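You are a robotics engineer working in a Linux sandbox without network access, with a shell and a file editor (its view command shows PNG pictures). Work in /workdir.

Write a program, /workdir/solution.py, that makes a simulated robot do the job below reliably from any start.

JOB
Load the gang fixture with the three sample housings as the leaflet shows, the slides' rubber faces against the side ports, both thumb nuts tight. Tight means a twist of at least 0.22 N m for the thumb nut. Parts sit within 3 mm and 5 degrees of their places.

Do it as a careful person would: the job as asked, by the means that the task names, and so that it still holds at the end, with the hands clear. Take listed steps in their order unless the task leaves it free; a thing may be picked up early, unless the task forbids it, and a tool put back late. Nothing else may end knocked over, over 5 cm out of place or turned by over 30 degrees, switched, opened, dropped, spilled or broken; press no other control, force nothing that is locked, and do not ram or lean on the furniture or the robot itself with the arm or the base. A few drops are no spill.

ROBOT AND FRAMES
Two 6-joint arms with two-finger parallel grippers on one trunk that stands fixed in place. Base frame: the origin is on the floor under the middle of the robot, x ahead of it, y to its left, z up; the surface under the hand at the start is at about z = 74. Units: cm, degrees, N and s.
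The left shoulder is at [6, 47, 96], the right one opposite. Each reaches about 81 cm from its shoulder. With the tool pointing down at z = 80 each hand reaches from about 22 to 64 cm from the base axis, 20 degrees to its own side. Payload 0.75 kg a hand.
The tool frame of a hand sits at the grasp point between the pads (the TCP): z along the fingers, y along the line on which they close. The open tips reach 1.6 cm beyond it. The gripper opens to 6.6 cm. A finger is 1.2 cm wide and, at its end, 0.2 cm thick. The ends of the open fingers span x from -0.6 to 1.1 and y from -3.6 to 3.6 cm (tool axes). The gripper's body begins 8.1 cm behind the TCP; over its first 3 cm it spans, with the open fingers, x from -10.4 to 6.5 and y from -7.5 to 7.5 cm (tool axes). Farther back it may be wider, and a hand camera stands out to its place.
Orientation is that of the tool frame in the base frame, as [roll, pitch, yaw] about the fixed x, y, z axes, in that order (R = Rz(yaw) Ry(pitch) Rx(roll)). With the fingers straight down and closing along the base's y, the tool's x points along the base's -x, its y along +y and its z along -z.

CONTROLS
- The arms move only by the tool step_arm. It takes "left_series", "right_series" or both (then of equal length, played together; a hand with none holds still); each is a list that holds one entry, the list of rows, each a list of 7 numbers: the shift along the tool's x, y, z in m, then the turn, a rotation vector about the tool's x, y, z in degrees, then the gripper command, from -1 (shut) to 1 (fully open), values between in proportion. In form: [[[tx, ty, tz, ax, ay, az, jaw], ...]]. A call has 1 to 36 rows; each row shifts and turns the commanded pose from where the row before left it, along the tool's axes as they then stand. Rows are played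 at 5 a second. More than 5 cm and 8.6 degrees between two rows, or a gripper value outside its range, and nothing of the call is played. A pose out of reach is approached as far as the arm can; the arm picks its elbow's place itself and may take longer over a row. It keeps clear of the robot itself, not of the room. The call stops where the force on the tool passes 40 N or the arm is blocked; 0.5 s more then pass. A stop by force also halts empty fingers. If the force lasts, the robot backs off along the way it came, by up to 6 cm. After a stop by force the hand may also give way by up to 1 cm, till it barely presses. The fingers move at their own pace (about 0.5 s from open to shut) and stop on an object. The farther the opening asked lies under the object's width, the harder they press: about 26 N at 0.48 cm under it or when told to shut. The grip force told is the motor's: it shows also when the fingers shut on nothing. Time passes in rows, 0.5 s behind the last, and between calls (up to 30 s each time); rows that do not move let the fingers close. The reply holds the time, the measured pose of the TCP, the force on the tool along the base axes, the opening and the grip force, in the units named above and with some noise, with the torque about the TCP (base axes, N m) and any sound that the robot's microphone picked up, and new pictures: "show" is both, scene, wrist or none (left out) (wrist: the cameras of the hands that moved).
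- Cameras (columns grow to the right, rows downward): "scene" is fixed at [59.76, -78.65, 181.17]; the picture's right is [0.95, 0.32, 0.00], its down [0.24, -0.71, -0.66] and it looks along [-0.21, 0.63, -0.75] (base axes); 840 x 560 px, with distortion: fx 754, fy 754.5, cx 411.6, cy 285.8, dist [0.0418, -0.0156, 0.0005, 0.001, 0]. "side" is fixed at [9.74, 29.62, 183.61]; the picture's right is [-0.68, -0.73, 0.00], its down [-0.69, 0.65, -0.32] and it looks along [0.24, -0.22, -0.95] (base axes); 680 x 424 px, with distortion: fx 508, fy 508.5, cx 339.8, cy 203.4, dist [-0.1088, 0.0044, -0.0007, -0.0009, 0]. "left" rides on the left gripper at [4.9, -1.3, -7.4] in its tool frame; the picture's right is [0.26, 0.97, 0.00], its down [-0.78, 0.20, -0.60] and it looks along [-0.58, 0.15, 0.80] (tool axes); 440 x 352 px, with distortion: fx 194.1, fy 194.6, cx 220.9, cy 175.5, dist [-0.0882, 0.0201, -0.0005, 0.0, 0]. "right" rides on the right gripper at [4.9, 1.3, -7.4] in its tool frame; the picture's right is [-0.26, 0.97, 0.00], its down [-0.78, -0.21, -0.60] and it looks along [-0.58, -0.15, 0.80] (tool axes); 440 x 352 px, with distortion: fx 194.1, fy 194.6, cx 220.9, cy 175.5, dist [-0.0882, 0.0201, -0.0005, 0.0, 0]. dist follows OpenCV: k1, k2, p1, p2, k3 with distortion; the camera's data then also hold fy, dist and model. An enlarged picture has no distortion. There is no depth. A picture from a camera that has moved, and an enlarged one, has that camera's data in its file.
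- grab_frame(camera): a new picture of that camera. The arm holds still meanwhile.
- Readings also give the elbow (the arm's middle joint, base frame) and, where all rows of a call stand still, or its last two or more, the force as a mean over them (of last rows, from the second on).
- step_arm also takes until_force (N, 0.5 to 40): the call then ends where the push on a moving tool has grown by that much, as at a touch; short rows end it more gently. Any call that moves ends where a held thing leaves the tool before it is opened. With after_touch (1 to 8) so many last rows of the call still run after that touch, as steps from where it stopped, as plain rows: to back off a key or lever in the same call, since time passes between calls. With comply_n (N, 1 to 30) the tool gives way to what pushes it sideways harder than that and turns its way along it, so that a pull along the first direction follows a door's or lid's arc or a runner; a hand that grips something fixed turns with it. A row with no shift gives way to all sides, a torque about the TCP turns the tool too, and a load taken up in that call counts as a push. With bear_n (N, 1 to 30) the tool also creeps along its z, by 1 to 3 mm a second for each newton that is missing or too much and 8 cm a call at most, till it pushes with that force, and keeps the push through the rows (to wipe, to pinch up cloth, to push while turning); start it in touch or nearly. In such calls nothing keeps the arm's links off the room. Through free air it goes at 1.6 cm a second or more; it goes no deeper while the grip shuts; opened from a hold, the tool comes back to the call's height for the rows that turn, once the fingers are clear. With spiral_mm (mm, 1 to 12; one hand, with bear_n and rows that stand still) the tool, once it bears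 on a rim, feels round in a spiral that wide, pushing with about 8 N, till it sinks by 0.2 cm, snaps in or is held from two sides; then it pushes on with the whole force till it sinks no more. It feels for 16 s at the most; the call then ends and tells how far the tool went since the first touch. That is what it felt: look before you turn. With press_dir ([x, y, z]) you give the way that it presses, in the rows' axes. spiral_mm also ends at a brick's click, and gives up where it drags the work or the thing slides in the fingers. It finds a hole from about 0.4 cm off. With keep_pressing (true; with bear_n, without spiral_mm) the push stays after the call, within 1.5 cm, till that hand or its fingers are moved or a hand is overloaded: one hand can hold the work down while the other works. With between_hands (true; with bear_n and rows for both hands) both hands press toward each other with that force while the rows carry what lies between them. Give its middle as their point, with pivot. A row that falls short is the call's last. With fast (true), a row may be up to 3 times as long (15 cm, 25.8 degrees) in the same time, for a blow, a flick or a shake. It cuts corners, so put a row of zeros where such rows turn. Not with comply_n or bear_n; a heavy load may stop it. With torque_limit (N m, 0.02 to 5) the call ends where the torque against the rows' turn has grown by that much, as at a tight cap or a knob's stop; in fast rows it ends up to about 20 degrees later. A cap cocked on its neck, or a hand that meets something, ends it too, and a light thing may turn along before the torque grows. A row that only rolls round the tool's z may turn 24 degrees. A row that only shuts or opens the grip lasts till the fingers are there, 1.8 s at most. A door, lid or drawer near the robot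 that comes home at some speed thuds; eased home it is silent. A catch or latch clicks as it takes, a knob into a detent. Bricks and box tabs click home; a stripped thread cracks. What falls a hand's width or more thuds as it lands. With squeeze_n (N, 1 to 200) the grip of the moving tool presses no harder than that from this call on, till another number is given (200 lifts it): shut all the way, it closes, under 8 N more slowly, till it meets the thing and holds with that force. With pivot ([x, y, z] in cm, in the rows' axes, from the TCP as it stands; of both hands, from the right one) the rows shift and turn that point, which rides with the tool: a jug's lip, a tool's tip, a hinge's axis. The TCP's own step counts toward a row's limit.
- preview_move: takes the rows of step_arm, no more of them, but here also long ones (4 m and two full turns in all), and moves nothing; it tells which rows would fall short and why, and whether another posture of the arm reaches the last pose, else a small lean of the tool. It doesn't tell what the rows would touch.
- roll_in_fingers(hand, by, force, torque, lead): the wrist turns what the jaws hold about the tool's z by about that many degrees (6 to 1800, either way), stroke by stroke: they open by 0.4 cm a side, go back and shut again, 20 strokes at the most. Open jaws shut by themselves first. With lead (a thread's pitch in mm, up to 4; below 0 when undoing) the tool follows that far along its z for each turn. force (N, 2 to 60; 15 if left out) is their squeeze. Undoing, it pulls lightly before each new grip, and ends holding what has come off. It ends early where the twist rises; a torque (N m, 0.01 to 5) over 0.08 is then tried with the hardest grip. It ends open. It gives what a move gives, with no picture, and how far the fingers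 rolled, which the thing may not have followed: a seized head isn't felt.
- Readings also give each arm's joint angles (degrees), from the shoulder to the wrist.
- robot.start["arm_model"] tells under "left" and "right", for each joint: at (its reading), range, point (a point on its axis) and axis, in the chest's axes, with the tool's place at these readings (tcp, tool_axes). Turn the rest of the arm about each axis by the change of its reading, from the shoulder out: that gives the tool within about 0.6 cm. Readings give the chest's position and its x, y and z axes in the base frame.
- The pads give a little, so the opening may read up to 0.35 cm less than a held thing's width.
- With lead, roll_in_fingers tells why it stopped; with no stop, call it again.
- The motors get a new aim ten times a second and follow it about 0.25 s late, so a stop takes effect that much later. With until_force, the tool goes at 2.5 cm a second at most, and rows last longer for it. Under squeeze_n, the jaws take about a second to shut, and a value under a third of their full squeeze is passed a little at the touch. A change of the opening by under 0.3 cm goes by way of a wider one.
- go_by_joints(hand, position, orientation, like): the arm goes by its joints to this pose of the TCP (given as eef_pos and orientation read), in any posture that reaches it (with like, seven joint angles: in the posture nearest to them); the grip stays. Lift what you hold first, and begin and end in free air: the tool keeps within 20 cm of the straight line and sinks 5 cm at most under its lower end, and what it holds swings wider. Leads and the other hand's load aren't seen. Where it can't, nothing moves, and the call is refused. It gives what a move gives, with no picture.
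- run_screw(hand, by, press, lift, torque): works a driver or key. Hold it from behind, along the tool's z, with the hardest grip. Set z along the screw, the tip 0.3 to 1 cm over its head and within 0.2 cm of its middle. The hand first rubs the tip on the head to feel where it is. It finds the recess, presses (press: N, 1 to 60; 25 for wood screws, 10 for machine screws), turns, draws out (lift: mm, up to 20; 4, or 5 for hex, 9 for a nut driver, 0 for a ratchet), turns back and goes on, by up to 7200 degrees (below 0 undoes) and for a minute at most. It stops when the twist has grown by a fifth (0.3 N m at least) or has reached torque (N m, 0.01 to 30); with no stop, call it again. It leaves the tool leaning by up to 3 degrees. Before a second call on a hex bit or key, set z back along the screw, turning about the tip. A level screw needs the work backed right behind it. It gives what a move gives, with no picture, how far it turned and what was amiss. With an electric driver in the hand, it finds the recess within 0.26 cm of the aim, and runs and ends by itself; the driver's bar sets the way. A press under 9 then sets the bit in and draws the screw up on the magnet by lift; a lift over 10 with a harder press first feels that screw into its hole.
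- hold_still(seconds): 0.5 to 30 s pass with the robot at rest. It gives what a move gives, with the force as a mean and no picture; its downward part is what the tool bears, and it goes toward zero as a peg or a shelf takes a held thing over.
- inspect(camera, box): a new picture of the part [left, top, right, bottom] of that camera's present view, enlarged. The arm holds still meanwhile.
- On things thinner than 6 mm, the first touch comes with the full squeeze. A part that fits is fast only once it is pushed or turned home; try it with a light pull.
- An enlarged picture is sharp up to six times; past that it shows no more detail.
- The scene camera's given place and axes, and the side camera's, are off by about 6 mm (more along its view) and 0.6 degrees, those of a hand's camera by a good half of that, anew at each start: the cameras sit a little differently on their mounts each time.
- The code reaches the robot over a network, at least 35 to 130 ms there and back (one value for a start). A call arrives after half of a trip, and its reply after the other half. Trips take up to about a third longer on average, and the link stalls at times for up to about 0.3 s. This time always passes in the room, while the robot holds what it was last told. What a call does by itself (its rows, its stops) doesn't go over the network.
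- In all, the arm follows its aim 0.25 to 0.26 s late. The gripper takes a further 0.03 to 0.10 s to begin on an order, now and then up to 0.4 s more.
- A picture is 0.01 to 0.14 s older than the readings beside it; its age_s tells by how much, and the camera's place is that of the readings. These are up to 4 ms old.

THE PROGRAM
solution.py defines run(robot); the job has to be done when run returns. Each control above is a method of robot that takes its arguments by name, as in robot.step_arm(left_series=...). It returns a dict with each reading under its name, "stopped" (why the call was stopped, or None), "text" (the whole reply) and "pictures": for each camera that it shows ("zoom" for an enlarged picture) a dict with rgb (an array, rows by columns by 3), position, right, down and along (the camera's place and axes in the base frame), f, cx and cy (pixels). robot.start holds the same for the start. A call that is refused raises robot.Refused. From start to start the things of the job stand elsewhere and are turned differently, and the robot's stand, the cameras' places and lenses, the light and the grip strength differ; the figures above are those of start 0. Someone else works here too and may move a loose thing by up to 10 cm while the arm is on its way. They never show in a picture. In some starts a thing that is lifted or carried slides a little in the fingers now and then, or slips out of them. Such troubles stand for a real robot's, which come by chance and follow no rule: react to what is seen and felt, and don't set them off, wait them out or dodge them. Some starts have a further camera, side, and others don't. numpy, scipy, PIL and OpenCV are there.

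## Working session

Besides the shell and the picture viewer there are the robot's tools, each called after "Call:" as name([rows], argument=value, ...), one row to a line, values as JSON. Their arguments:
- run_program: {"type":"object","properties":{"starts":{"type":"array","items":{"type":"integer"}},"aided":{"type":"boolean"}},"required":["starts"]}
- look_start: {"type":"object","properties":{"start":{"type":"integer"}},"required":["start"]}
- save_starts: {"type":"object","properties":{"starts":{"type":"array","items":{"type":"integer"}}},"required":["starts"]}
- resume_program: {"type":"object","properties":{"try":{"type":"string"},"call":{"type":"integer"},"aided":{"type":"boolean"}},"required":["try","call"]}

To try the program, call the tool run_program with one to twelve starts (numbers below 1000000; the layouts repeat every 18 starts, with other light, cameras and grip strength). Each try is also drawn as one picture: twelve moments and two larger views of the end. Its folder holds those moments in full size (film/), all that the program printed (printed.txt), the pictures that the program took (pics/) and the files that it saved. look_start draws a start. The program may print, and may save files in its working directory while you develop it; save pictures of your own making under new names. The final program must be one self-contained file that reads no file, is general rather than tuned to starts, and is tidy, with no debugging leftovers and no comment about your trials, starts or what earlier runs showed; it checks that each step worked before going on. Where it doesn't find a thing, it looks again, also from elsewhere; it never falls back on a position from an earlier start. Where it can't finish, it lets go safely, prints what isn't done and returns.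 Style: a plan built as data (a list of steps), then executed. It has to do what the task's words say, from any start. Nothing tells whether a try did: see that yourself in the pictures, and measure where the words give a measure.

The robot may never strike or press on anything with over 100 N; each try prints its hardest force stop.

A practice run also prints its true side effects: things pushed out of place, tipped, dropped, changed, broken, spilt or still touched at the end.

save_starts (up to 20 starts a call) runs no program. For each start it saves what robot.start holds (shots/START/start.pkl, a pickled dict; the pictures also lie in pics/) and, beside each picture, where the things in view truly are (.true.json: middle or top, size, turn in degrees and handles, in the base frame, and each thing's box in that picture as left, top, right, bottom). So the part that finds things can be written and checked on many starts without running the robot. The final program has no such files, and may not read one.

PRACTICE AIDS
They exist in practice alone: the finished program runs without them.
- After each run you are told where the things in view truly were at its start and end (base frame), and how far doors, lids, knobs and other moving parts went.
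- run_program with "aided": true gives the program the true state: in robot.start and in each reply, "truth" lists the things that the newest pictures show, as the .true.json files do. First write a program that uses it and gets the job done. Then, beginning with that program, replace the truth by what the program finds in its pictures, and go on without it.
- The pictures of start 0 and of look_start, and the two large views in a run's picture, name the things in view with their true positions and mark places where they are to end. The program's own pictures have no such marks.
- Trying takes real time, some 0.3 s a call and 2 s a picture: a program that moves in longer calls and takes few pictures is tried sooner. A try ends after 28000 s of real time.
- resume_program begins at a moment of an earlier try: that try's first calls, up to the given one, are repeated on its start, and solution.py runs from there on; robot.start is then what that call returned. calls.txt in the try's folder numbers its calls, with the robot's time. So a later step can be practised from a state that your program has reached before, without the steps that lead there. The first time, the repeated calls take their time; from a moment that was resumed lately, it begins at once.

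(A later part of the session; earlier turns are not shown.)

```bash
cd /workdir; cat src/c_models.py src/d_find.py
```

```text
# ---------------------------------------------------------------- the things of the job (cm)
# All places are given in the fixture's frame, in which the table top lies at z = 0.

PLATE, FLOOR = 1.4, 2.2
NESTS = (9.0, 0.0, -9.0)
STUDS = (15.5, -15.5)
PORT_X = -1.03
STUD_TOP = PLATE + 13.28
PORT = np.array([0.53, 0.0, 7.94])


def fixture_shape():
    """Origin under the plate's middle; the slots lie toward +x."""
    s, h = Shape(), PLATE
    s.box((-9, 9), (-18, 18), (h - 1.2, h))
    s.outline([[-8.79, -5.53, h], [-7.46, -5.53, h], [-7.46, 5.53, h], [-8.79, 5.53, h]])
    for x, y, _ in box_corners((-7.5, 7.5), (-16.5, 16.5), (0,)):
        s.ring([x, y, h + 0.03], 0.43)
    for y in STUDS:
        s.lathe([PORT_X, y, h], [(0.8, 0), (0.8, 10.98), (0.4, 10.98), (0.4, 13.13), (0.28, 13.28)], rings=(1, 4))
    for y in NESTS:
        for k in (-1, 1):
            wall = (3.61, 0), (3.61, 2.55), (2.99, 2.55), (2.72, 2.26), (2.72, 0)
            s.prism([[-7.14, y + k * a, h + b] for a, b in wall], 12.82 * X)
            guide = (3.61, 0), (3.61, 4.75), (2.53, 4.75), (2.26, 4.39), (2.26, 0)
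            s.prism([[5.99, y + k * a, h + b] for a, b in guide], 1.28 * X)
        for half, wall in ((2.72, ((-7.14, 0), (-7.14, 1.62), (-6.58, 1.62), (-6.27, 1.26), (-6.27, 0))),
                           (3.61, ((5.68, 0), (5.68, 2.84), (5.95, 3.39), (5.99, 3.39), (5.99, 0))),
                           (3.61, ((8.09, 0), (8.09, 6.53), (7.58, 6.53), (7.27, 6.04), (7.27, 0)))):
            s.prism([[a, y - half, h + b] for a, b in wall], 2 * half * Y)
        s.box((-6.27, 5.68), (y - 2.72, y + 2.72), (h, FLOOR), edges=False)
        s.box((0.68, 5.68), (y - 2.72, y + 2.72), (h, h + 2.13), edges=False)
        s.line([0.68, y - 2.72, h + 2.13], [0.68, y + 2.72, h + 2.13])
    return s


def port_shape():
    """The top port of a housing, in the housing's frame."""
    return Shape().lathe(PORT * X, [(1.47, 6.2), (1.47, PORT[2])], rings=(1,)).ring(PORT, 1.11)


def housing_shape():
    """Origin under the middle; the side port points along +x, the open shroud with the contacts along -x."""
    s = port_shape()
    tube = [(1.13, 1.85), (1.81, 3.53), (1.81, 6.98), (1.96, 6.98), (1.96, 7.4)]
    s.lathe(6.98 * UP, tube, X, rings=(3, 4)).ring([7.4, 0, 6.98], 1.49, X)
    s.body(np.vstack([box_corners((-4.7, -1.06), (-1.08, 1.08), (6.2, 8.03)),
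                      box_corners((-4.7, -1.53), (-1.55, 1.55), (6.2, 8.03)),
                      box_corners((-4.7, -1.53), (-1.08, 1.08), (8.49,))]))
    s.rounding([-1.53, 0, 8.03], 0.47, (-1.08, 1.08), Y, [1, 0, 1])
    s.lathe([-4.53, 0, 9.65], [(0.73, -1.08), (0.73, -0.68)], Y)
    s.ring([-4.53, -1.08, 9.65], 0.36, Y).ring([-4.53, -0.68, 9.65], 0.36, Y)
    s.box((-4.75, 2.33), (-2.1, 2.1), (3.17, 6.28), edges=False)
    s.outline([[-4.75, -2.1, 6.28], [2.33, -2.1, 6.28], [2.33, 2.1, 6.28], [-4.75, 2.1, 6.28]], closed=False)
    base = [[x, k * y, 1.6] for k in (-1, 1) for x, y in ((-4.6, 2.55), (6.5, 2.55), (7.13, 1.95))]
    s.prism(base, 1.57 * UP, edges=False).box((-4.0, 0.0), (-2.55, 2.55), (0, 1.6), edges=False)
    s.box((-7.28, -4.7), (-1.3, 1.3), (9.07, 9.19), edges=False).box((-5.0, -4.7), (-1.3, 1.3), (1.43, 9.07), edges=False)
    s.outline([[-7.28, -1.3, 9.19], [-7.28, 1.3, 9.19], [-4.7, 1.3, 9.19], [-4.7, -1.3, 9.19]])
    for x, y, z in ((7.13, 1.95, 1.75), (7.13, 1.95, 3.17), (-7.28, 1.13, 9.07)):
        s.line([x, -y, z], [x, y, z])
    s.line([-6.52, 0.85, 2.2], [-6.52, 0.85, 8.97])
    for z in 8.03 - 0.883 * np.arange(7):
        s.outline([[-6.58, 0.155 * a, z + 0.155 * b] for a, b in ((-1, -1), (-1, 1), (1, 1), (1, -1))])
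    for k in (-1, 1):
        s.rounding([0, 1.08 * k, 8.03], 0.47, (-4.5, -1.53), X, [0, k, 1])
        s.rounding([-1.53, 1.08 * k, 0], 0.47, (6.2, 8.03), UP, [1, k, 0])
        s.lathe([-6.98, 0.91 * k, 9.19], [(0.16, 0), (0.16, 0.33)], rings=(1,))
        s.line([-7.28, 1.13 * k, 6.53], [-7.28, 1.55 * k, 6.53])
        for inner, low, high in ((1.13, 6.71, 9.33), (1.55, 1.43, 6.71)):
            s.box((-7.36, -7.17), (k * inner, k * (inner + 0.275)), (low, high))
            s.box((-7.28, -4.75), (k * (inner + 0.03), k * (inner + 0.17)), (low, min(high - 0.04, 9.07)), edges=False)
        for x0, x1, y, z in ((2.33, 5.9, 1.88, 6.28), (-3.8, 0, 2.55, 0), (1.8, 6.5, 2.55, 1.75),
                             (-3.8, 6.5, 2.55, 3.17), (-7.17, -4.75, 1.8, 6.68)):
            s.line([x0, k * y, z], [x1, k * y, z])
    return s


def slide_shape():
    """Origin under the middle; the rubber faces -x."""
    return Shape().box((-0.6, 0.6), (-2.19, 2.19), (0, 10.6)).ring([-0.61, 0, 7.0], 2.1, X)


def sleeve_shape():
    profile = [(0.9, 0), (1.1, 0.4), (1.1, 0.84), (1.4, 0.84), (1.4, 1.78), (1.33, 1.85)]
    return Shape().lathe([0, 0, 0], profile, rings=(0, 3, 4)).ring(1.85 * UP, 0.75).ring(-0.001 * UP, 0.58)


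def nipple_shape():
    profile = [(0.4, 0), (0.56, 0.35), (0.56, 1.21), (1.1, 1.21), (1.1, 2.5), (0.5, 2.5), (0.5, 3.2), (0.3, 3.7)]
    return Shape().lathe([0, 0, 0], profile, rings=(0, 3, 4)).ring(3.7 * UP, 0.2)


def nut_shape():
    profile = [(0.82, 0), (0.82, 0.6), (1.65, 0.6), (1.62, 1.8)]
    return Shape().lathe([0, 0, 0], profile, rings=(0, 2, 3)).ring(1.8 * UP, 0.43)


def bar_shape():
    """Origin under the middle; the length lies along y."""
    s = Shape().box((-1.5, 1.5), (-17, 17), (0, 1.2))
    for y, z, _ in box_corners(NESTS + STUDS, (0, 1.2), (0,)):
        s.ring([0, y, z], 0.48 if y in STUDS else 0.65)
    return s


def finger_shape():
    """The edges of the open fingers, in the tool frame."""
    s = Shape()
    for k in (-1, 1):
        for line in (((1.55, 3.58, -2.0), (0.82, 3.3, 1.62), (-0.19, 3.3, 1.62), (-1.58, 3.62, -3.0)),
                     ((0.8, 3.55, -2.55), (0.39, 3.3, -0.33), (-0.5, 3.54, -3.0)),
                     ((0.82, 3.41, 1.62), (1.6, 4.82, -2.0))):
            s.outline(np.multiply(line, [1, k, 1]), closed=False)
    return s


def leaflet_shape():
    """Origin at the middle of the lower front edge; the print faces -x."""
    s = Shape().outline([[0, -21, 0.5], [15, -21, 26.5], [15, 21, 26.5], [0, 21, 0.5]])
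    return s.prism([[-0.3, -21, 0], [15, -21, 26.5], [16, -21, 24.5], [2, -21, 0]], 42 * Y, edges=False)


def surface_points(hulls, spacing):
    points = []
    for corners in hulls:
        for a, b, c in corners[ConvexHull(corners).simplices]:
            steps = np.linspace(0, 1, 2 + int(max(norm(b - a), norm(c - b), norm(c - a)) / spacing * 1.5))
            u, v = np.array(np.meshgrid(steps, steps))[:, steps[:, None] + steps < 1.001, None]
            points.append(a + u * (b - a) + v * (c - a))
    return thinned(np.vstack(hulls + points), spacing)


class Gripper:
    """The gripper's shape in the tool frame at one opening."""

    FINGER = np.array([(0.85, 0, 1.62), (-0.22, 0, 1.62), (0.85, 0.2, 1.62), (-0.22, 0.2, 1.62),
                       (2.1, 0.3, -4.1), (-2.3, 0.4, -5.1), (2.0, 2.2, -3.6), (-2.3, 2.3, -5.1)])

    def __init__(self, sign, width):
        carriage = box_corners((-2.5, 2.7), (0.35, 3.0), (-7.6, -4.4))
        jaws = [(part + width / 2 * Y) * [1, k, 1] for part in (self.FINGER, carriage) for k in (-1, 1)]
        rail = ((-1.9, 1.9), (-7.5, 7.5), (-10.2, -7.65)), ((-3.4, 3.2), (-6.3, 6.3), (-11, -9))
        camera = (4.3, 6.5), (1.3 * sign - 1.2, 1.3 * sign + 1.2), (-9.4, -6.9)
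        block = (-10.9, -6), (-2.2, 2.2), (-14.5, -9.45)
        wrist = ((-6, 2.7), (-2.7, 2.7), (-16, -10)), ((-4, 4), (-4, 4), (-24, -16))
        hulls = jaws + [box_corners(*limits) for limits in (*rail, camera, block, *wrist)]
        self.fingers = Bulk(jaws).grown(0.12)
        self.corners, self.tips, self.body = np.vstack(hulls), surface_points(hulls[:2], 0.6), surface_points(hulls, 1.5)
        self.tips, self.body = self.tips[self.tips[:, 2] > -2], self.body[self.body[:, 2] < -1.5]


gripper = cache(Gripper)


class Grip:
    """A way to hold a thing: the tool's pose in the thing's frame, with the fingertips down to a given level.

    A loose grip is good for moving a thing about the table, but not for seating it.
    """

    def __init__(self, place, level, width, yaw, tilt, depth=0.4, cost=0.0, lean=0.0, across=0.3, loose=False):
        self.width, self.cost, self.loose, self.pad = width, cost, loose, np.array([across, 0, 1.62 - depth])
        R = rot_z(yaw) @ rot_x(lean) @ rot_y(180 - tilt)
        height = level + depth * abs(R[2, 2]) + 0.55 * abs(R[2, 0]) + (width + PLAY) / 2 * abs(R[2, 1])
        self.T = pose(np.r_[place, height] - R @ self.pad, R)

    def changed(self, T, loose):
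        grip = copy(self)
        grip.T, grip.loose = T, loose or self.loose
        return grip


class Kind:
    """A kind of thing: its shape, its colour, the ways it can rest on the table and those to grip it.

    The colour is given by limits on hue, saturation and lightness, all relative to the table's.
    """

    def __init__(self, name, shape, hue, saturation, lightness, turns=1, lying=(), grips=()):
        self.name, self.shape = name, shape
        self.grips = [grip for grip in grips if shape.bulk.gaps(apply(grip.T, gripper(0, grip.width + PLAY).body), 1).min() > 0.25]
        self.hue, self.saturation, self.lightness = hue, saturation, lightness
        self.symmetries = pose(R=rot_z(np.arange(turns) * 360 / turns))
        self.size = float(np.ptp(shape.corners, axis=0).max())
        self.rests = []
        for R in (np.eye(3), *lying):
            self.rests.append(pose(-np.r_[(R @ shape.middle)[:2], (shape.corners @ R[2]).min()], R))

    def __str__(self):
        return self.name

    def probes(self, rest):
        """Points inside the thing as it rests so, and points just beside it."""
        margin, corners, bulk = 0.5 + 0.05 * self.size, apply(rest, self.shape.corners), self.shape.bulk.at(rest)
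        points = np.random.default_rng(0).uniform(corners.min(0) - margin * (X + Y), corners.max(0) + margin * (X + Y), (9000, 3))
        gaps = bulk.gaps(points, 2 * margin)
        beside = ~bulk.grown(0.3 * margin).hides(1000 * UP, points - 50 * UP) & (gaps < margin)
        return spread_out(points[gaps < -0.05][:200], 48), spread_out(points[beside][:300], 64)

    @cached_property
    def surface(self):
        return surface_points(self.shape.hulls, 1.0)

    def tint(self, colours):
        hue, saturation, lightness = colours
        return (within(hue, self.hue, 8) * within(saturation, self.saturation, 0.06)
                * within(lightness, self.lightness, 0.2))


def both_ways(*angles):
    return sorted({sign * angle for angle in angles for sign in (-1, 1)})


def round_grips(level, width, **options):
    tilts = both_ways(0, 10, 20, 28, 35, 42, 49, 56, 72, 90, 108, 130, 140, 180)
    return [Grip((0, 0), level, width, 0, tilt, **options) for tilt in tilts]


def end_grips(length):
    """Grips from end to end on a round thing that lies on its side."""
    return [Grip((0, 0), -PLAY / 2, length, yaw, 0, 0.55, 2, lean, loose=True) for yaw in (0, 7.5) for lean in (-90, 90)]


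PLAY = 1.0
TILTS = both_ways(0, 8, 16, 23, 30, 36, 42, 48)
ROUND = dict(turns=24, lying=(rot_y(90), rot_y(180)))
ANY = (-999, 999)
HOUSING = Kind("housing", housing_shape(), (-105, -50), (0.11, 0.55), (-0.6, 9), lying=(rot_x(90), rot_x(-90)),
               grips=[Grip((-2.6, 0), 6.65, 3.08, yaw, tilt, 0.8) for yaw in (0, 180) for tilt in TILTS])
SLIDE = Kind("slide", slide_shape(), (-28, 15), (0.45, 9), ANY, lying=(rot_y(90), rot_y(-90), rot_x(90), rot_x(-90)),
             grips=[Grip((0, 0), 9.25, 1.2, yaw, tilt, 0.5) for yaw in (-90, 90) for tilt in TILTS]
             + [Grip((0, 0), 8.8, 4.38, yaw, tilt, 0.7) for yaw in (0, 180) for tilt in TILTS + both_ways(54, 60)]
             + [Grip((0, 0), 8.95, 4.5, yaw + skew, tilt, 1.1, 1 + (skew / 12) ** 2) for yaw in (0, 180)
                for skew in both_ways(9, 16, 20, 25) for tilt in both_ways(42, 48, 53, 56)]
             + [Grip((-0.4 * k * np.sign(tilt), 0), 8.8, 4.38, 90 - 90 * k, tilt, 0.5, 2)
                for k in (-1, 1) for tilt in both_ways(36, 45, 54)])
SLEEVE = Kind("sleeve", sleeve_shape(), (-62, -32), (0.55, 9), ANY, **ROUND, grips=round_grips(1.1, 2.8) + end_grips(1.85))
NIPPLE = Kind("nipple", nipple_shape(), (-95, -62), (0.45, 9), ANY, **ROUND, grips=round_grips(1.55, 2.2) + end_grips(3.7)
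              + [Grip((0, 0), 2.62, 1.0, yaw, tilt, 0.3, 2, loose=True) for yaw in (0, 7.5) for tilt in both_ways(*range(28, 57, 4))])
NUT = Kind("nut", nut_shape(), ANY, (-9, 0.3), (-9, -0.7), **ROUND, grips=round_grips(0.6, 3.28, loose=True) + end_grips(1.8)
           + [Grip((0, 0), 0.5, 3.28, 0, tilt, 0.6, abs(tilt), across=0) for tilt in both_ways(0, 1.5, 3, 4.5, 6)])
BAR = Kind("bar", bar_shape(), (110, 165), (0.3, 9), ANY, turns=2,
           grips=[Grip((0, y), 0.12, 3.0, 90, tilt, 0.5, 1.5 * abs(y) + abs(lean) / 3, lean, loose=bool(lean))
                  for y in both_ways(0, 1, 2, 3) for tilt in TILTS for lean in both_ways(0, 7) if not lean * tilt])
FIXTURE = Kind("fixture", fixture_shape(), ANY, (-9, 0.3), (-9, -0.55))
NEST_BLOCK = Kind("nests", Shape().box((-7.1, 8.1), (-12.6, 12.6), (PLATE, 4.0)), ANY, (-9, 0.3), (-9, -0.55))
LEAFLET = Kind("leaflet", leaflet_shape(), ANY, (-9, 0.25), (0.15, 9))
SLIDE_HOLDER = Kind("slide holder", Shape().box((-6.8, 6.8), (-3.2, 3.2), (0, 3)), ANY, (-9, 0.2), (0.2, 9), turns=2)
NIPPLE_HOLDER = Kind("nipple holder", Shape().box((-6.8, 6.8), (-2, 2), (0, 2)), ANY, (-9, 0.2), (0.2, 9), turns=2)
PORT_RIM = port_shape()
PORT_RIM.hulls = HOUSING.shape.hulls


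# ---------------------------------------------------------------- finding things by colour and shape

WORK_AREA = np.array([[-25.0, -52.0], [32.0, 49.0]])


def grid(area, step):
    """Points on the table, step apart."""
    x, y = np.meshgrid(*(np.arange(low, high, step) for low, high in np.transpose(area)))
    return np.stack([x.ravel(), y.ravel(), np.zeros(x.size)], 1)


def table_colour(views):
    points = grid(WORK_AREA * [0.8, 0.9], 2.0)
    seen = [sample(view.rgb, view.project(points[view.sees(points)])) for view in views if view.sees(points).any()]
    return np.log(np.percentile(np.vstack(seen), 58, axis=0) + 8).astype(np.float32)


class Evidence:
    """Where some pictures show the colour of a kind of thing that rests in a given way."""

    def __init__(self, kind, rest, views):
        self.kind, self.rest, self.views, self.images = kind, rest, views, []
        self.inside, self.beside = kind.probes(rest)
        for view in views:
            image = kind.tint(view.colours(view.hand.table_colour))
            pixels = np.stack(np.meshgrid(*(np.linspace(0, n - 1, n // 6) for n in view.size)), -1)
            ends = view.on_level(pixels, self.inside[:, 2].mean()).reshape(-1, 3)
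            hidden = view.blockers.hides(view.eye, ends).reshape(pixels.shape[:2])
            image[cv2.resize(hidden.astype(np.float32), tuple(view.size)) > 0.2] = np.nan
            self.images.append(np.pad(image, 1, constant_values=np.nan))

    def at(self, points):
        """For each picture, how well these points show the colour; NaN where it doesn't show them."""
        values = []
        for view, image in zip(self.views, self.images):
            pixels = np.clip(view.project(points) + 1.5, 0, view.size + 1).astype(int)
            values.append(image[pixels[..., 1], pixels[..., 0]])
        return np.array(values)

    def cover(self, points):
        values = self.at(points)
        counts = np.isfinite(values).sum(0)
        shares = np.nansum(values, 0) / (counts + 0.01)
        return (shares ** 2.5).sum(-1) / np.sqrt((counts > 0).sum(-1) * points.shape[-2] + 0.01)

    def rate(self, places):
        """How well the colour fills the thing at these places, less how much of it lies beside."""
        spill = np.nan_to_num(np.fmin.reduce(self.at(apply_each(places, self.beside))))
        return self.cover(apply_each(places, self.inside)) - spill.mean(-1)

    def search(self, area, count):
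        """The best few distinct poses in which the thing could rest within the area, with their ratings."""
        kind, random = self.kind, np.random.default_rng(0)
        step, widest = min(0.45 + 0.06 * kind.size, 1.5), (20 if kind is LEAFLET else 180)
        seeds = grid(area, step)
        covers = self.cover(seeds[:, None] + self.inside[:10] * UP)
        seeds = seeds[covers > max(0.1, np.sort(covers)[-500:][0])]
        turning = len(kind.symmetries) < 3 or abs(self.rest[2, 2]) < 0.9
        turn_step = (10 if kind.size > 20 else 20 if kind.size > 5 else 45) * turning
        places = pose(seeds[:, None], rot_z(np.arange(-widest, widest, turn_step) if turning else [0.0])).reshape(-1, 4, 4)
        ratings = np.concatenate([[]] + [self.rate(places[k:k + 1000]) for k in range(0, len(places), 1000)])
        found = []
        while len(found) < count and ratings.max(initial=0) > 0.1:
            first = T = places[ratings.argmax()]
            for scale in (1, 0.7, 0.4, 0.2):
                steps = np.vstack([np.zeros(4), scale * random.normal(size=(30, 4))])
                trials = T @ pose(steps[:, :3] * [0.6 * step, 0.6 * step, 0], rot_z(steps[:, 3] * turn_step / 2))
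                rated = self.rate(trials)
                T = trials[rated.argmax()]
            found.append((float(rated.max()), T @ self.rest))
            for near in (first, T):
                alike = abs(places[:, :3, 0] @ near[:3, 0]) > 0.8
                ratings[alike & (np.linalg.norm(places[:, :3, 3] - near[:3, 3], axis=1) < 2.1 * step)] = 0
        return found


def nearness(eye, points):
    return np.minimum(1, 34 / np.linalg.norm(points - eye, axis=-1)) ** 3


def nearest_views(views, points):
    return sorted(views, key=lambda view: -(view.sees(points) * nearness(view.eye, points)).sum())[:4]


def recognise(kind, area, views, others, level=0.0):
    """A score and the pose for the most convincing thing of a kind that the views show clear of the others."""
    best, best_score, best_rating = None, 0.0, 0.0
    shift, swing = 0.3 + 0.025 * kind.size, 3 + 3 * (kind.size < 20) + 8 * (kind.size < 5)
    for rest in shifted(np.array(kind.rests), level * UP):
        evidence = Evidence(kind, rest, views)
        for rating, rough in evidence.search(area, 8 if kind.size < 40 else 14):
            if rating < best_rating - 0.1:
                break
            near = nearest_views(views, apply(rough @ inverse(rest), evidence.inside))
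            for flip in (0, 180) if kind is HOUSING or abs(rest[2, 2]) < 0.5 else (0,):
                start = twisted(rough, np.r_[0, 0, 0, 0, 0, flip], apply(rough, kind.shape.middle))
                fit = fit_shape(near, kind.shape, start, [shift, shift, 0.3, 0.4, 0.4, swing], tries=100)
                place = fit.T @ inverse(rest)
                rating = float(evidence.rate(place[None])[0])
                score = fit.share + 0.3 * rating
                clear = (others.gaps(apply(place, evidence.inside), 1) < 0).mean() < 0.15
                if score > 0.7: log("   candidate", kind.name, fit.T[:3, 3], round(heading(fit.T[:, 0])), rating, fit.share, fit.count, score, clear)
                if clear and fit.share > 0.55 and fit.count > 20 and score > best_score:
                    flat = pose(place[:3, 3] * [1, 1, place[2, 3] > 0], rot_z(heading(place[:, 0])))
                    best, best_score, best_rating = flat @ rest, score, rating
        if best_score > 0.9:
            break
    return best_score, best


def rubber_shown(T, views):
    """From -1 (red) to 1 (black): what the views show where a slide in this pose has its rubber."""
    spot, votes = apply(T, 1.2 * circle(8) @ rot_y(90) + [-0.66, 0, 7]), [0.0]
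    for view in views:
        seen = view.sees(spot) & (unit(spot - view.eye) @ T[:3, 0] > 0.25)
        if seen.any():
            colours = view.colours(view.hand.table_colour)
            votes += list(sample(NUT.tint(colours) - SLIDE.tint(colours), view.project(spot[seen])).ravel())
    return float(np.mean(votes))
```

```bash
cd /workdir; cat src/e_arm.py src/f_hand.py src/g_plan.py
```

```text
# ---------------------------------------------------------------- the arms

class Trouble(Exception):
    """A step did not go as it should."""


class Linkage:
    """An arm's kinematics. The joints are: swing, shoulder, elbow, forearm roll, wrist pitch, tool roll.

    `stand` is the pose of the robot's base frame. The readings are off from the truth; `errors` holds the
    present estimate of that: six joint offsets, a twist of the arm's base and a twist of its tool.
    """

    UPPER, FORE, HAND, CRANK = 30.594, 30.0, 19.97, 11.31
    LOW = np.array([-120, -1, 22, -150, 16, -170])
    HIGH = np.array([120, 67, 150, 150, 122, 170])
    DOUBT = np.r_[[2.5] * 6, 4, 4, 0.6, 0.3, 0.3, 3, [0.12] * 3, [0.4] * 3]

    def __init__(self, side):
        self.side, self.sign = side, (-1 if side == "left" else 1)
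        self.shoulder = np.array([6.0, -47.0 * self.sign, 96.0])
        self.stand = pose([-50, -8, -74])
        self.errors, self.doubt = np.zeros(18), np.diag(self.DOUBT ** 2)

    def read_pose(self, q):
        """The tool pose that the robot reads at these joint readings."""
        q = np.moveaxis(q, -1, 0)
        swing = rot_z(q[0])
        upper, fore = swing @ rot_y(q[1] + self.CRANK), swing @ rot_y(q[1] + q[2])
        R = fore @ rot_z(q[3]) @ rot_y(q[4]) @ rot_z(q[5])
        return pose(self.shoulder + (self.UPPER * upper + self.FORE * fore + self.HAND * R)[..., 2], R)

    def solve(self, T):
        wrist = T[..., :3, 3] - self.HAND * T[..., :3, 2] - self.shoulder
        span = np.linalg.norm(wrist, axis=-1)
        bend = np.arccos(np.clip((span ** 2 - self.UPPER ** 2 - self.FORE ** 2) / (2 * self.UPPER * self.FORE), -1, 1))
        lean = np.arccos(wrist[..., 2] / span) - np.arctan2(np.sin(bend), self.UPPER / self.FORE + np.cos(bend))
        swing, lean, bend = np.degrees([np.arctan2(wrist[..., 1], wrist[..., 0]), lean, bend])
        M = rot_y(-lean - bend) @ rot_z(-swing) @ T[..., :3, :3]
        hand = np.degrees([np.arctan2(M[..., 1, 2], M[..., 0, 2]), np.arccos(np.clip(M[..., 2, 2], -1, 1)),
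                           np.arctan2(M[..., 2, 1], -M[..., 2, 0])])
        return np.stack([swing, lean - self.CRANK, bend + self.CRANK, *hand], -1)

    def ends(self, errors):
        return self.stand @ twisted(pose(), errors[6:12], self.shoulder), twisted(pose(), errors[12:], np.zeros(3))

    def base(self):
        return shifted(self.stand, self.errors[6:9])

    def true_pose(self, q, errors=None):
        errors = self.errors if errors is None else errors
        base, tool = self.ends(errors)
        return base @ self.read_pose(q + errors[:6]) @ tool

    def joints(self, T):
        """The joint readings at which the tool truly has these poses, and how many degrees the limits leave."""
        base, tool = self.ends(self.errors)
        q = self.solve(inverse(base) @ T @ inverse(tool)) - self.errors[:6]
        return q, np.minimum(q - self.LOW, self.HIGH - q).min(-1)

    def slopes(self, q, centre):
        """How each of the errors twists the tool about the centre."""
        D = np.array([self.true_pose(q, self.errors + 0.01 * e) for e in np.eye(18)]) @ inverse(self.true_pose(q))
        twists = np.concatenate([(D @ np.r_[centre, 1])[..., :3] - centre, np.degrees(D[..., [2, 0, 1], [1, 2, 0]])], -1)
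        return np.moveaxis(twists, 0, -1) / 0.01


class Arm(Linkage):
    """Moves one arm. Friction gives most joints a dead band, which the aim has to cross before they follow."""

    OPEN = 6.6
    COARSE = np.array([0.16, 0.3, 0.45, 0, 0, 0.35])

    def __init__(self, robot, side):
        super().__init__(side)
        self.robot, self.opening = robot, self.OPEN
        self.sag, self.slack = np.array([0, -0.6, -0.3, 0, 0, 0]), np.zeros(6)
        self.take(robot.start)
        self.lose_step()

    def take(self, reply):
        """Joint readings, sharpened by the finer reading of the tool's place."""
        angles = np.delete(reply[self.side + "_joint angles"], 2) * [self.sign, 1, 1, self.sign, 1, self.sign]
        places = self.read_pose(angles + np.vstack([np.zeros(6), 0.01 * np.eye(6)]))[:, :3, 3]
        J = (places[1:] - places[0]).T / 0.01
        self.q = angles + J.T @ np.linalg.solve(J @ J.T + 0.02 * np.eye(3), reply[self.side + "_eef_pos"] - places[0])
        self.reply, self.width, self.upthrust = reply, reply[self.side + "_width"], reply[self.side + "_contact_force"][2]

    @property
    def tool(self):
        return self.true_pose(self.q)

    def bands(self, q):
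        reach = norm((self.read_pose(q)[:3, 3] - self.shoulder)[:2])
        return np.array([0.26, 0.0135 * reach, 0.36, 0.03, 0.03, 0.2])

    def play(self, aims, **options):
        """Send the aim through these joint readings, one row each."""
        poses, jaw = self.read_pose(np.array(aims)), float(np.clip(self.opening / 3.3 - 1, -1, 1))
        for first in range(0, len(poses), 36):
            rows = []
            for T in poses[first:first + 36]:
                step, self.command = inverse(self.command) @ T, T
                rows.append([*np.r_[step[:3, 3] / 100, turn_of(step[:3, :3])].round(8).tolist(), jaw])
            self.take(self.robot.step_arm(**{self.side + "_series": [rows]}, **options))
            if self.reply["stopped"]:
                self.lose_step()
                raise Trouble(f"the {self.side} arm was stopped: {self.reply['stopped']}")
        self.aim = aims[-1]

    def lose_step(self):
        """Note that the robot has changed its aim by itself, to about where the arm is."""
        self.aim, self.slack = self.q + self.sag, np.zeros(6)
        self.command, self.in_step = self.read_pose(self.aim), False

    def synchronise(self):
        """Set the robot's own aim to a known pose; in free air only."""
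        self.aim, self.slack = np.clip(self.q + self.sag, self.LOW, self.HIGH), np.zeros(6)
        self.command = self.read_pose(self.aim)
        angles = Rotation.from_matrix(self.command[:3, :3]).as_euler("xyz", degrees=True)
        self.take(self.robot.go_by_joints(hand=self.side, position=self.command[:3, 3].tolist(), orientation=angles.tolist(),
                                          like=list(self.reply[self.side + "_joint angles"])))
        self.in_step = True

    def paced(self, way, pace):
        """Joint readings along the way, at most pace cm apart, with a gentle start and end."""
        way = np.asarray(way)
        dense = np.vstack([np.linspace(a, b, 12, endpoint=False) for a, b in zip(way, way[1:])] + [way[-1]])
        poses = self.read_pose(dense)
        turns = np.linalg.norm(np.diff(poses[:, :3, :3], axis=0), axis=(1, 2)) * np.degrees(0.5 ** 0.5)
        rows = np.maximum(np.linalg.norm(np.diff(poses[:, :3, 3], axis=0), axis=1) / pace, turns / min(6.5, 4 * pace))
        rows = np.r_[0, np.cumsum(rows + 1e-9)]
        count = int(rows[-1] + 1) + 2 * (rows[-1] > 0.8)
        speeds = np.minimum(np.minimum(np.arange(count) + 1, count - np.arange(count)) / 2, 1)
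        return np.stack([np.interp(np.cumsum(speeds) / speeds.sum() * rows[-1], rows, joint) for joint in dense.T], 1)

    def follow(self, way, pace=3.0, free=True, **options):
        """Move the joints themselves, not only their aim, through these readings."""
        way = np.array([self.q, *way])
        moving = np.ptp(way, axis=0) > 0
        aims, last = [], self.q
        for q in self.paced(way, pace):
            self.slack, last = np.clip(self.slack + (q - last) / 0.15, -1, 1), q
            aims.append(np.where(moving, q + self.sag + self.slack * self.bands(q), self.aim))
        self.play(aims, **options)
        if free:
            self.sag = self.sag + 0.65 * moving * np.clip(way[-1] - self.q, -0.8, 0.8)

    def in_reach(self, T, tip):
        """The pose T, leaned about the tip by the little that may be needed to reach it."""
        point = apply(T, tip)
        axis = unit(np.cross(T[:3, 2], point - apply(self.base(), self.shoulder)))
        leans = np.arange(0, 4, 0.2)
        poses = np.array([twisted(T, np.r_[0, 0, 0, lean * axis], point) for lean in leans])
        return poses[(np.minimum(self.joints(poses)[1], 0.5) - 0.5 * leans).argmax()]

    def glide(self, T, tip, pace=1.0, **options):
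        """Take a point of the tool straight to where it lies in pose T.

        Sticky joints that have little to do are left as they are, and the wrist makes up for them.
        """
        start = self.tool
        twist = twist_between(start, self.in_reach(T, tip), apply(start, tip))
        shares = np.linspace(0, 1, 2 + int(norm(twist[:3])))[1:]
        poses = np.array([twisted(start, share * twist, apply(start, tip)) for share in shares])
        way, spare = self.joints(poses)
        if spare[-1] < -3:
            raise Trouble(f"the {self.side} arm does not reach that far")
        still = abs(way - self.q).max(0) < self.COARSE
        way[:, still] = self.q[still]
        for q, goal in zip(way, poses):
            places = (self.true_pose(q + np.vstack([np.zeros(6), 0.1 * np.eye(6)[3:5]])) @ np.r_[tip, 1])[:, :2]
            J = (places[1:] - places[0]).T / 0.1
            q[3:5] += J.T @ np.linalg.solve(J @ J.T + 0.002 * np.eye(2), apply(goal, tip)[:2] - places[0])
        self.follow(way, pace, **options)

    def miss(self, T, tip):
        return apply(T, tip) - apply(self.tool, tip)

    def sink(self, T, tip):
        """Glide down to a pose, and go on where the joints stop short of it."""
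        for _ in range(3):
            self.glide(T, tip, 0.7)
            short = -self.miss(T, tip)[2]
            if short < 0.17:
                break
            log("      short", short, self.upthrust)
            if short > 0.6 and self.upthrust > 12:
                self.relax()
                raise Trouble(f"the {self.side} hand has met something")

    def relax(self):
        """Take back the aim, so that the hand no longer presses on anything."""
        self.slack = np.zeros(6)
        self.play([(self.aim + self.q + self.sag) / 2, self.q + self.sag])

    def roll(self, angle, rows, **options):
        """Turn the last joint alone to this reading."""
        self.play(np.linspace(self.aim, np.r_[self.aim[:5], angle], rows + 1)[1:], **options)

    def set_opening(self, width):
        self.opening = width
        self.play([self.aim])


class Hand(Arm):
    """An arm with its gripper and its camera, which calibrates itself on sightings of the fixture."""

    def __init__(self, robot, side):
        super().__init__(robot, side)
        self.lens = View(robot.grab_frame(camera=side)["pictures"][side])
        self.mount = self.nominal = inverse(self.read_pose(self.q)) @ self.lens.T
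        self.sightings, self.table_colour, self.load = [], None, None
        self.rest = np.array([-15.0, 2, 90, 0, 88, -15])

    def fingers(self, width):
        return gripper(self.sign, round(width, 1)).fingers

    def holds(self):
        return self.load is not None and self.width > self.load.grip.width - 0.6

    def outline(self):
        """Points on the gripper and its load, in the tool frame."""
        shape = gripper(self.sign, round(max(self.width, self.opening), 1))
        load = [apply(self.load.held, self.load.kind.surface)] if self.load else []
        return np.vstack([shape.tips[::3], shape.body, *load])

    def would_see(self, tools, points):
        """Which points the camera shows, past the open fingers, at each of these tool poses."""
        self.lens.T, self.lens.blockers = self.mount, self.fingers(self.OPEN)
        local = apply_each(inverse(tools), points)
        return self.lens.sees(local.reshape(-1, 3), 12).reshape(local.shape[:-1])

    def snap(self, points=None):
        """A new picture, enlarged around the points if any are given."""
        if points is None:
            view = View(self.robot.grab_frame(camera=self.side)["pictures"][self.side])
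        else:
            self.lens.T, size = self.tool @ self.mount, self.lens.size
            pixels = np.clip(self.lens.project(points), 0, size)
            half = size / 2 * np.clip(1.1 * (np.ptp(pixels, axis=0) / size).max(), 1 / 6, 1)
            middle = np.clip((pixels.min(0) + pixels.max(0)) / 2, half, size - half)
            box = np.r_[middle - half, middle + half].round().astype(int).tolist()
            view = View(self.robot.inspect(camera=self.side, box=box)["pictures"]["zoom"])
        self.q = self.solve(view.T @ inverse(self.nominal))
        view.hand, view.q, view.width = self, self.q, self.width
        return view

    def learn_mount(self, views):
        """Find the camera's true place on the gripper from where the pictures show the open fingers."""
        for view in views:
            view.T, view.blockers = self.nominal, Bulk()
        fit = fit_shape(views, finger_shape(), pose(), [0.2, 0.15, 0.35, 0.15, 0.15, 0.15], self.nominal[:3, 3])
        self.mount = inverse(fit.T) @ self.nominal

    def wobble(self, q, centre):
        """Covariance, as a twist about the centre, of the play in the arm that no calibration explains."""
        J = self.slopes(q, centre)
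        return J * np.r_[0.03, 0.06, 0.06, 0.1, 0.1, 0.1, [0.0] * 6, [0.015] * 3, [0.04] * 3] ** 2 @ J.T

    def spread(self, q, centre):
        """Covariance of where the camera shows a thing that stands at the centre."""
        J = self.slopes(q, centre)
        return J @ self.doubt @ J.T + self.wobble(q, centre)

    def sight(self, view, fit):
        """Learn from a fit of the fixture in one picture."""
        noise = np.linalg.inv(fit.information + 1e-3 * np.eye(6)) + self.wobble(view.q, fit.centre)
        self.sightings.append((view.q, inverse(fit.T) @ view.T, fit.centre, np.linalg.inv(noise)))
        self.calibrate()

    def calibrate(self):
        slopes = [self.slopes(q, centre) for q, _, centre, _ in self.sightings]
        for rounds in range(5):
            information = np.diag(self.DOUBT ** -2)
            pull = -information @ self.errors
            for J, (q, camera, centre, weight) in zip(slopes, self.sightings):
                miss = twist_between(self.true_pose(q) @ self.mount, camera, centre)
                weight = weight / (1 + (rounds > 1) * (miss @ weight @ miss) / 20)
                information, pull = information + J.T @ weight @ J, pull + J.T @ weight @ miss
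            self.doubt = np.linalg.inv(information)
            self.errors = self.errors + self.doubt @ pull


# ---------------------------------------------------------------- planning

class Terrain:
    """Height maps of all that stands in the way, widened by about 0.1, 0.7 and 1.9 cm."""

    CELL, LOW, SIZE = 0.2, np.array([-60.0, -66.0]), np.array([520, 690])

    def __init__(self, bulk):
        heights = np.zeros(self.SIZE, np.float32)
        for planes, middle, radius in zip(bulk.planes, bulk.middles, bulk.radii):
            (i, j), (k, m) = self.cells(middle - radius - 0.3), self.cells(middle + radius + 0.3) + 1
            x, y = (self.LOW[axis] + self.CELL * np.arange(*span) for axis, span in enumerate(((i, k), (j, m))))
            top, bottom = np.full((k - i, m - j), np.inf), np.full((k - i, m - j), -np.inf)
            for a, b, c, d in np.unique(planes, axis=0):
                level = (0.1 * np.hypot(a, b) - a * x[:, None] - b * y - d) / (c + 1e-9)
                top, bottom = (np.minimum(top, level), bottom) if c + 1e-9 > 0 else (top, np.maximum(bottom, level))
            heights[i:k, j:m] = np.maximum(heights[i:k, j:m], np.where(top > bottom, top, 0))
        disc = (np.hypot(*np.mgrid[-3:4, -3:4]) < 3.3).astype(np.uint8)
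        self.maps = [heights, cv2.dilate(heights, disc), cv2.dilate(heights, disc, iterations=3)]

    def cells(self, points):
        return np.clip((points[..., :2] - self.LOW) / self.CELL + 0.5, 0, self.SIZE - 1).astype(int)

    def heights(self, points):
        return self.maps[0][tuple(np.moveaxis(self.cells(points), -1, 0))]

    def gaps(self, poses, points, *widenings):
        """For each widening, how high the points are above the terrain at each pose."""
        if poses.size * len(points) > 1e7:
            return np.concatenate([self.gaps(part, points, *widenings) for part in np.array_split(poses, 2)], 1)
        points = apply_each(poses, points)
        cells = self.cells(points) @ [self.SIZE[1], 1]
        return [(points[..., 2] - self.maps[k].ravel()[cells]).min(-1) for k in widenings]

    def crowding(self, tools, shape):
        """A cost for how near the gripper comes to things at these poses; infinite where it touches."""
        costs = np.full(len(tools), np.inf)
        free = self.gaps(tools, shape.corners, 0)[0] > -0.02
        tips, near_tips = self.gaps(tools[free], shape.tips, 0, 1)
        body, near_body = self.gaps(tools[free], shape.body, 1, 2)
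        costs[free] = np.where((tips > -0.02) & (body > 0.45), 0.5 * (near_tips < -0.02) + np.clip(1.5 - near_body, 0, 1.5), np.inf)
        return costs


def grip_costs(hand, kind, grips, poses, rises, terrain):
    """How hard it is to have a thing in the hand at these poses, by pose, symmetry and grip."""
    tools = np.array(poses)[:, None, None] @ kind.symmetries[:, None] @ np.array([grip.T for grip in grips])
    costs, widths = np.full(tools.shape[:3], np.inf), np.array([round(grip.width + PLAY, 1) for grip in grips])
    upright = tools[..., 2, 2] < -0.45
    costs[upright] = reach_costs(hand, tools[upright], np.array(rises)[np.nonzero(upright)[0], None])
    for width in set(widths):
        chosen = np.isfinite(costs) & (widths == width)
        costs[chosen] += terrain.crowding(tools[chosen], gripper(hand.sign, width))
    return costs + [grip.cost / 2 for grip in grips]


def reach_costs(hand, tools, rise):
    """How hard it is for the arm to come straight down to these tool poses."""
    q, spare = hand.joints(tools)
    spare = np.minimum(spare, hand.joints(shifted(tools, rise * UP))[1])
    tilt = np.degrees(np.arccos(np.clip(-tools[..., 2, 2], -1, 1)))
    costs = (tilt / 30) ** 2 + 2.5 * np.exp(-np.maximum(spare, 0) / 7) + (q[..., 3] / 70) ** 2 + (q[..., 5] / 150) ** 2
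    return np.where(spare > 0, costs, np.inf)


def free_places(kind, rest, terrain, count):
    """Some poses in which a thing could be set down on the table for a while."""
    yaws = np.arange(0, 360 / len(kind.symmetries) if rest[2, 2] ** 2 > 0.9 else 360, 15)
    spots = grid([[-22, -40], [12, 41]], 1.5)
    poses = pose(spots[:, None], rot_z(yaws)).reshape(-1, 4, 4) @ rest
    outline = thinned(apply(inverse(rest), apply(rest, kind.surface) * [1, 1, 0]), 1.5)
    order = np.random.default_rng(0).exponential(size=len(poses)) * (1 + (poses[:, 1, 3] / 15) ** 2)
    poses = poses[np.argsort(order)[:8 * count]]
    free = (terrain.gaps(poses, outline, 2)[0] > -0.05) & (apply_each(poses, outline)[..., 0].min(1) > -23.5)
    return poses[free][:count]


def find_route(hand, goal, terrain):
    """A way in joint space to the goal that arches over all that stands between."""
    start, points = hand.q, hand.outline()
    share = np.linspace(0, 1, 13 + int(abs(goal - start).max() / 1.5))[:, None]
    line, arch = start + (goal - start) * share ** 2 * (3 - 2 * share), 4 * share * (1 - share)
    lifts = np.outer([2, 5, 9, 14, 20, 28, 38], [0, -1, 0, 0, 1, 0])
    detours = np.random.default_rng(0).normal([0, -25, 20, 0, 5, 0], [20, 15, 20, 15, 20, 30], (60, 6))
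    for bends in (lifts, detours):
        ways = np.clip(line + arch * bends[:, None], np.minimum(hand.LOW, line), np.maximum(hand.HIGH, line))
        tight, wide = terrain.gaps(hand.true_pose(ways), points, 0, 2)
        free = (tight >= np.minimum(0.5, tight[:, [0, -1]].min(1, keepdims=True) - 0.05)).all(1)
        costs = (np.clip(2.5 - wide, 0, 2.5) * arch[:, 0]).mean(1) * 150 + np.linalg.norm(bends, axis=1)
        if free.any():
            return ways[np.where(free, costs, np.inf).argmin()][1:]
    raise Trouble(f"no free way for the {hand.side} arm")
```

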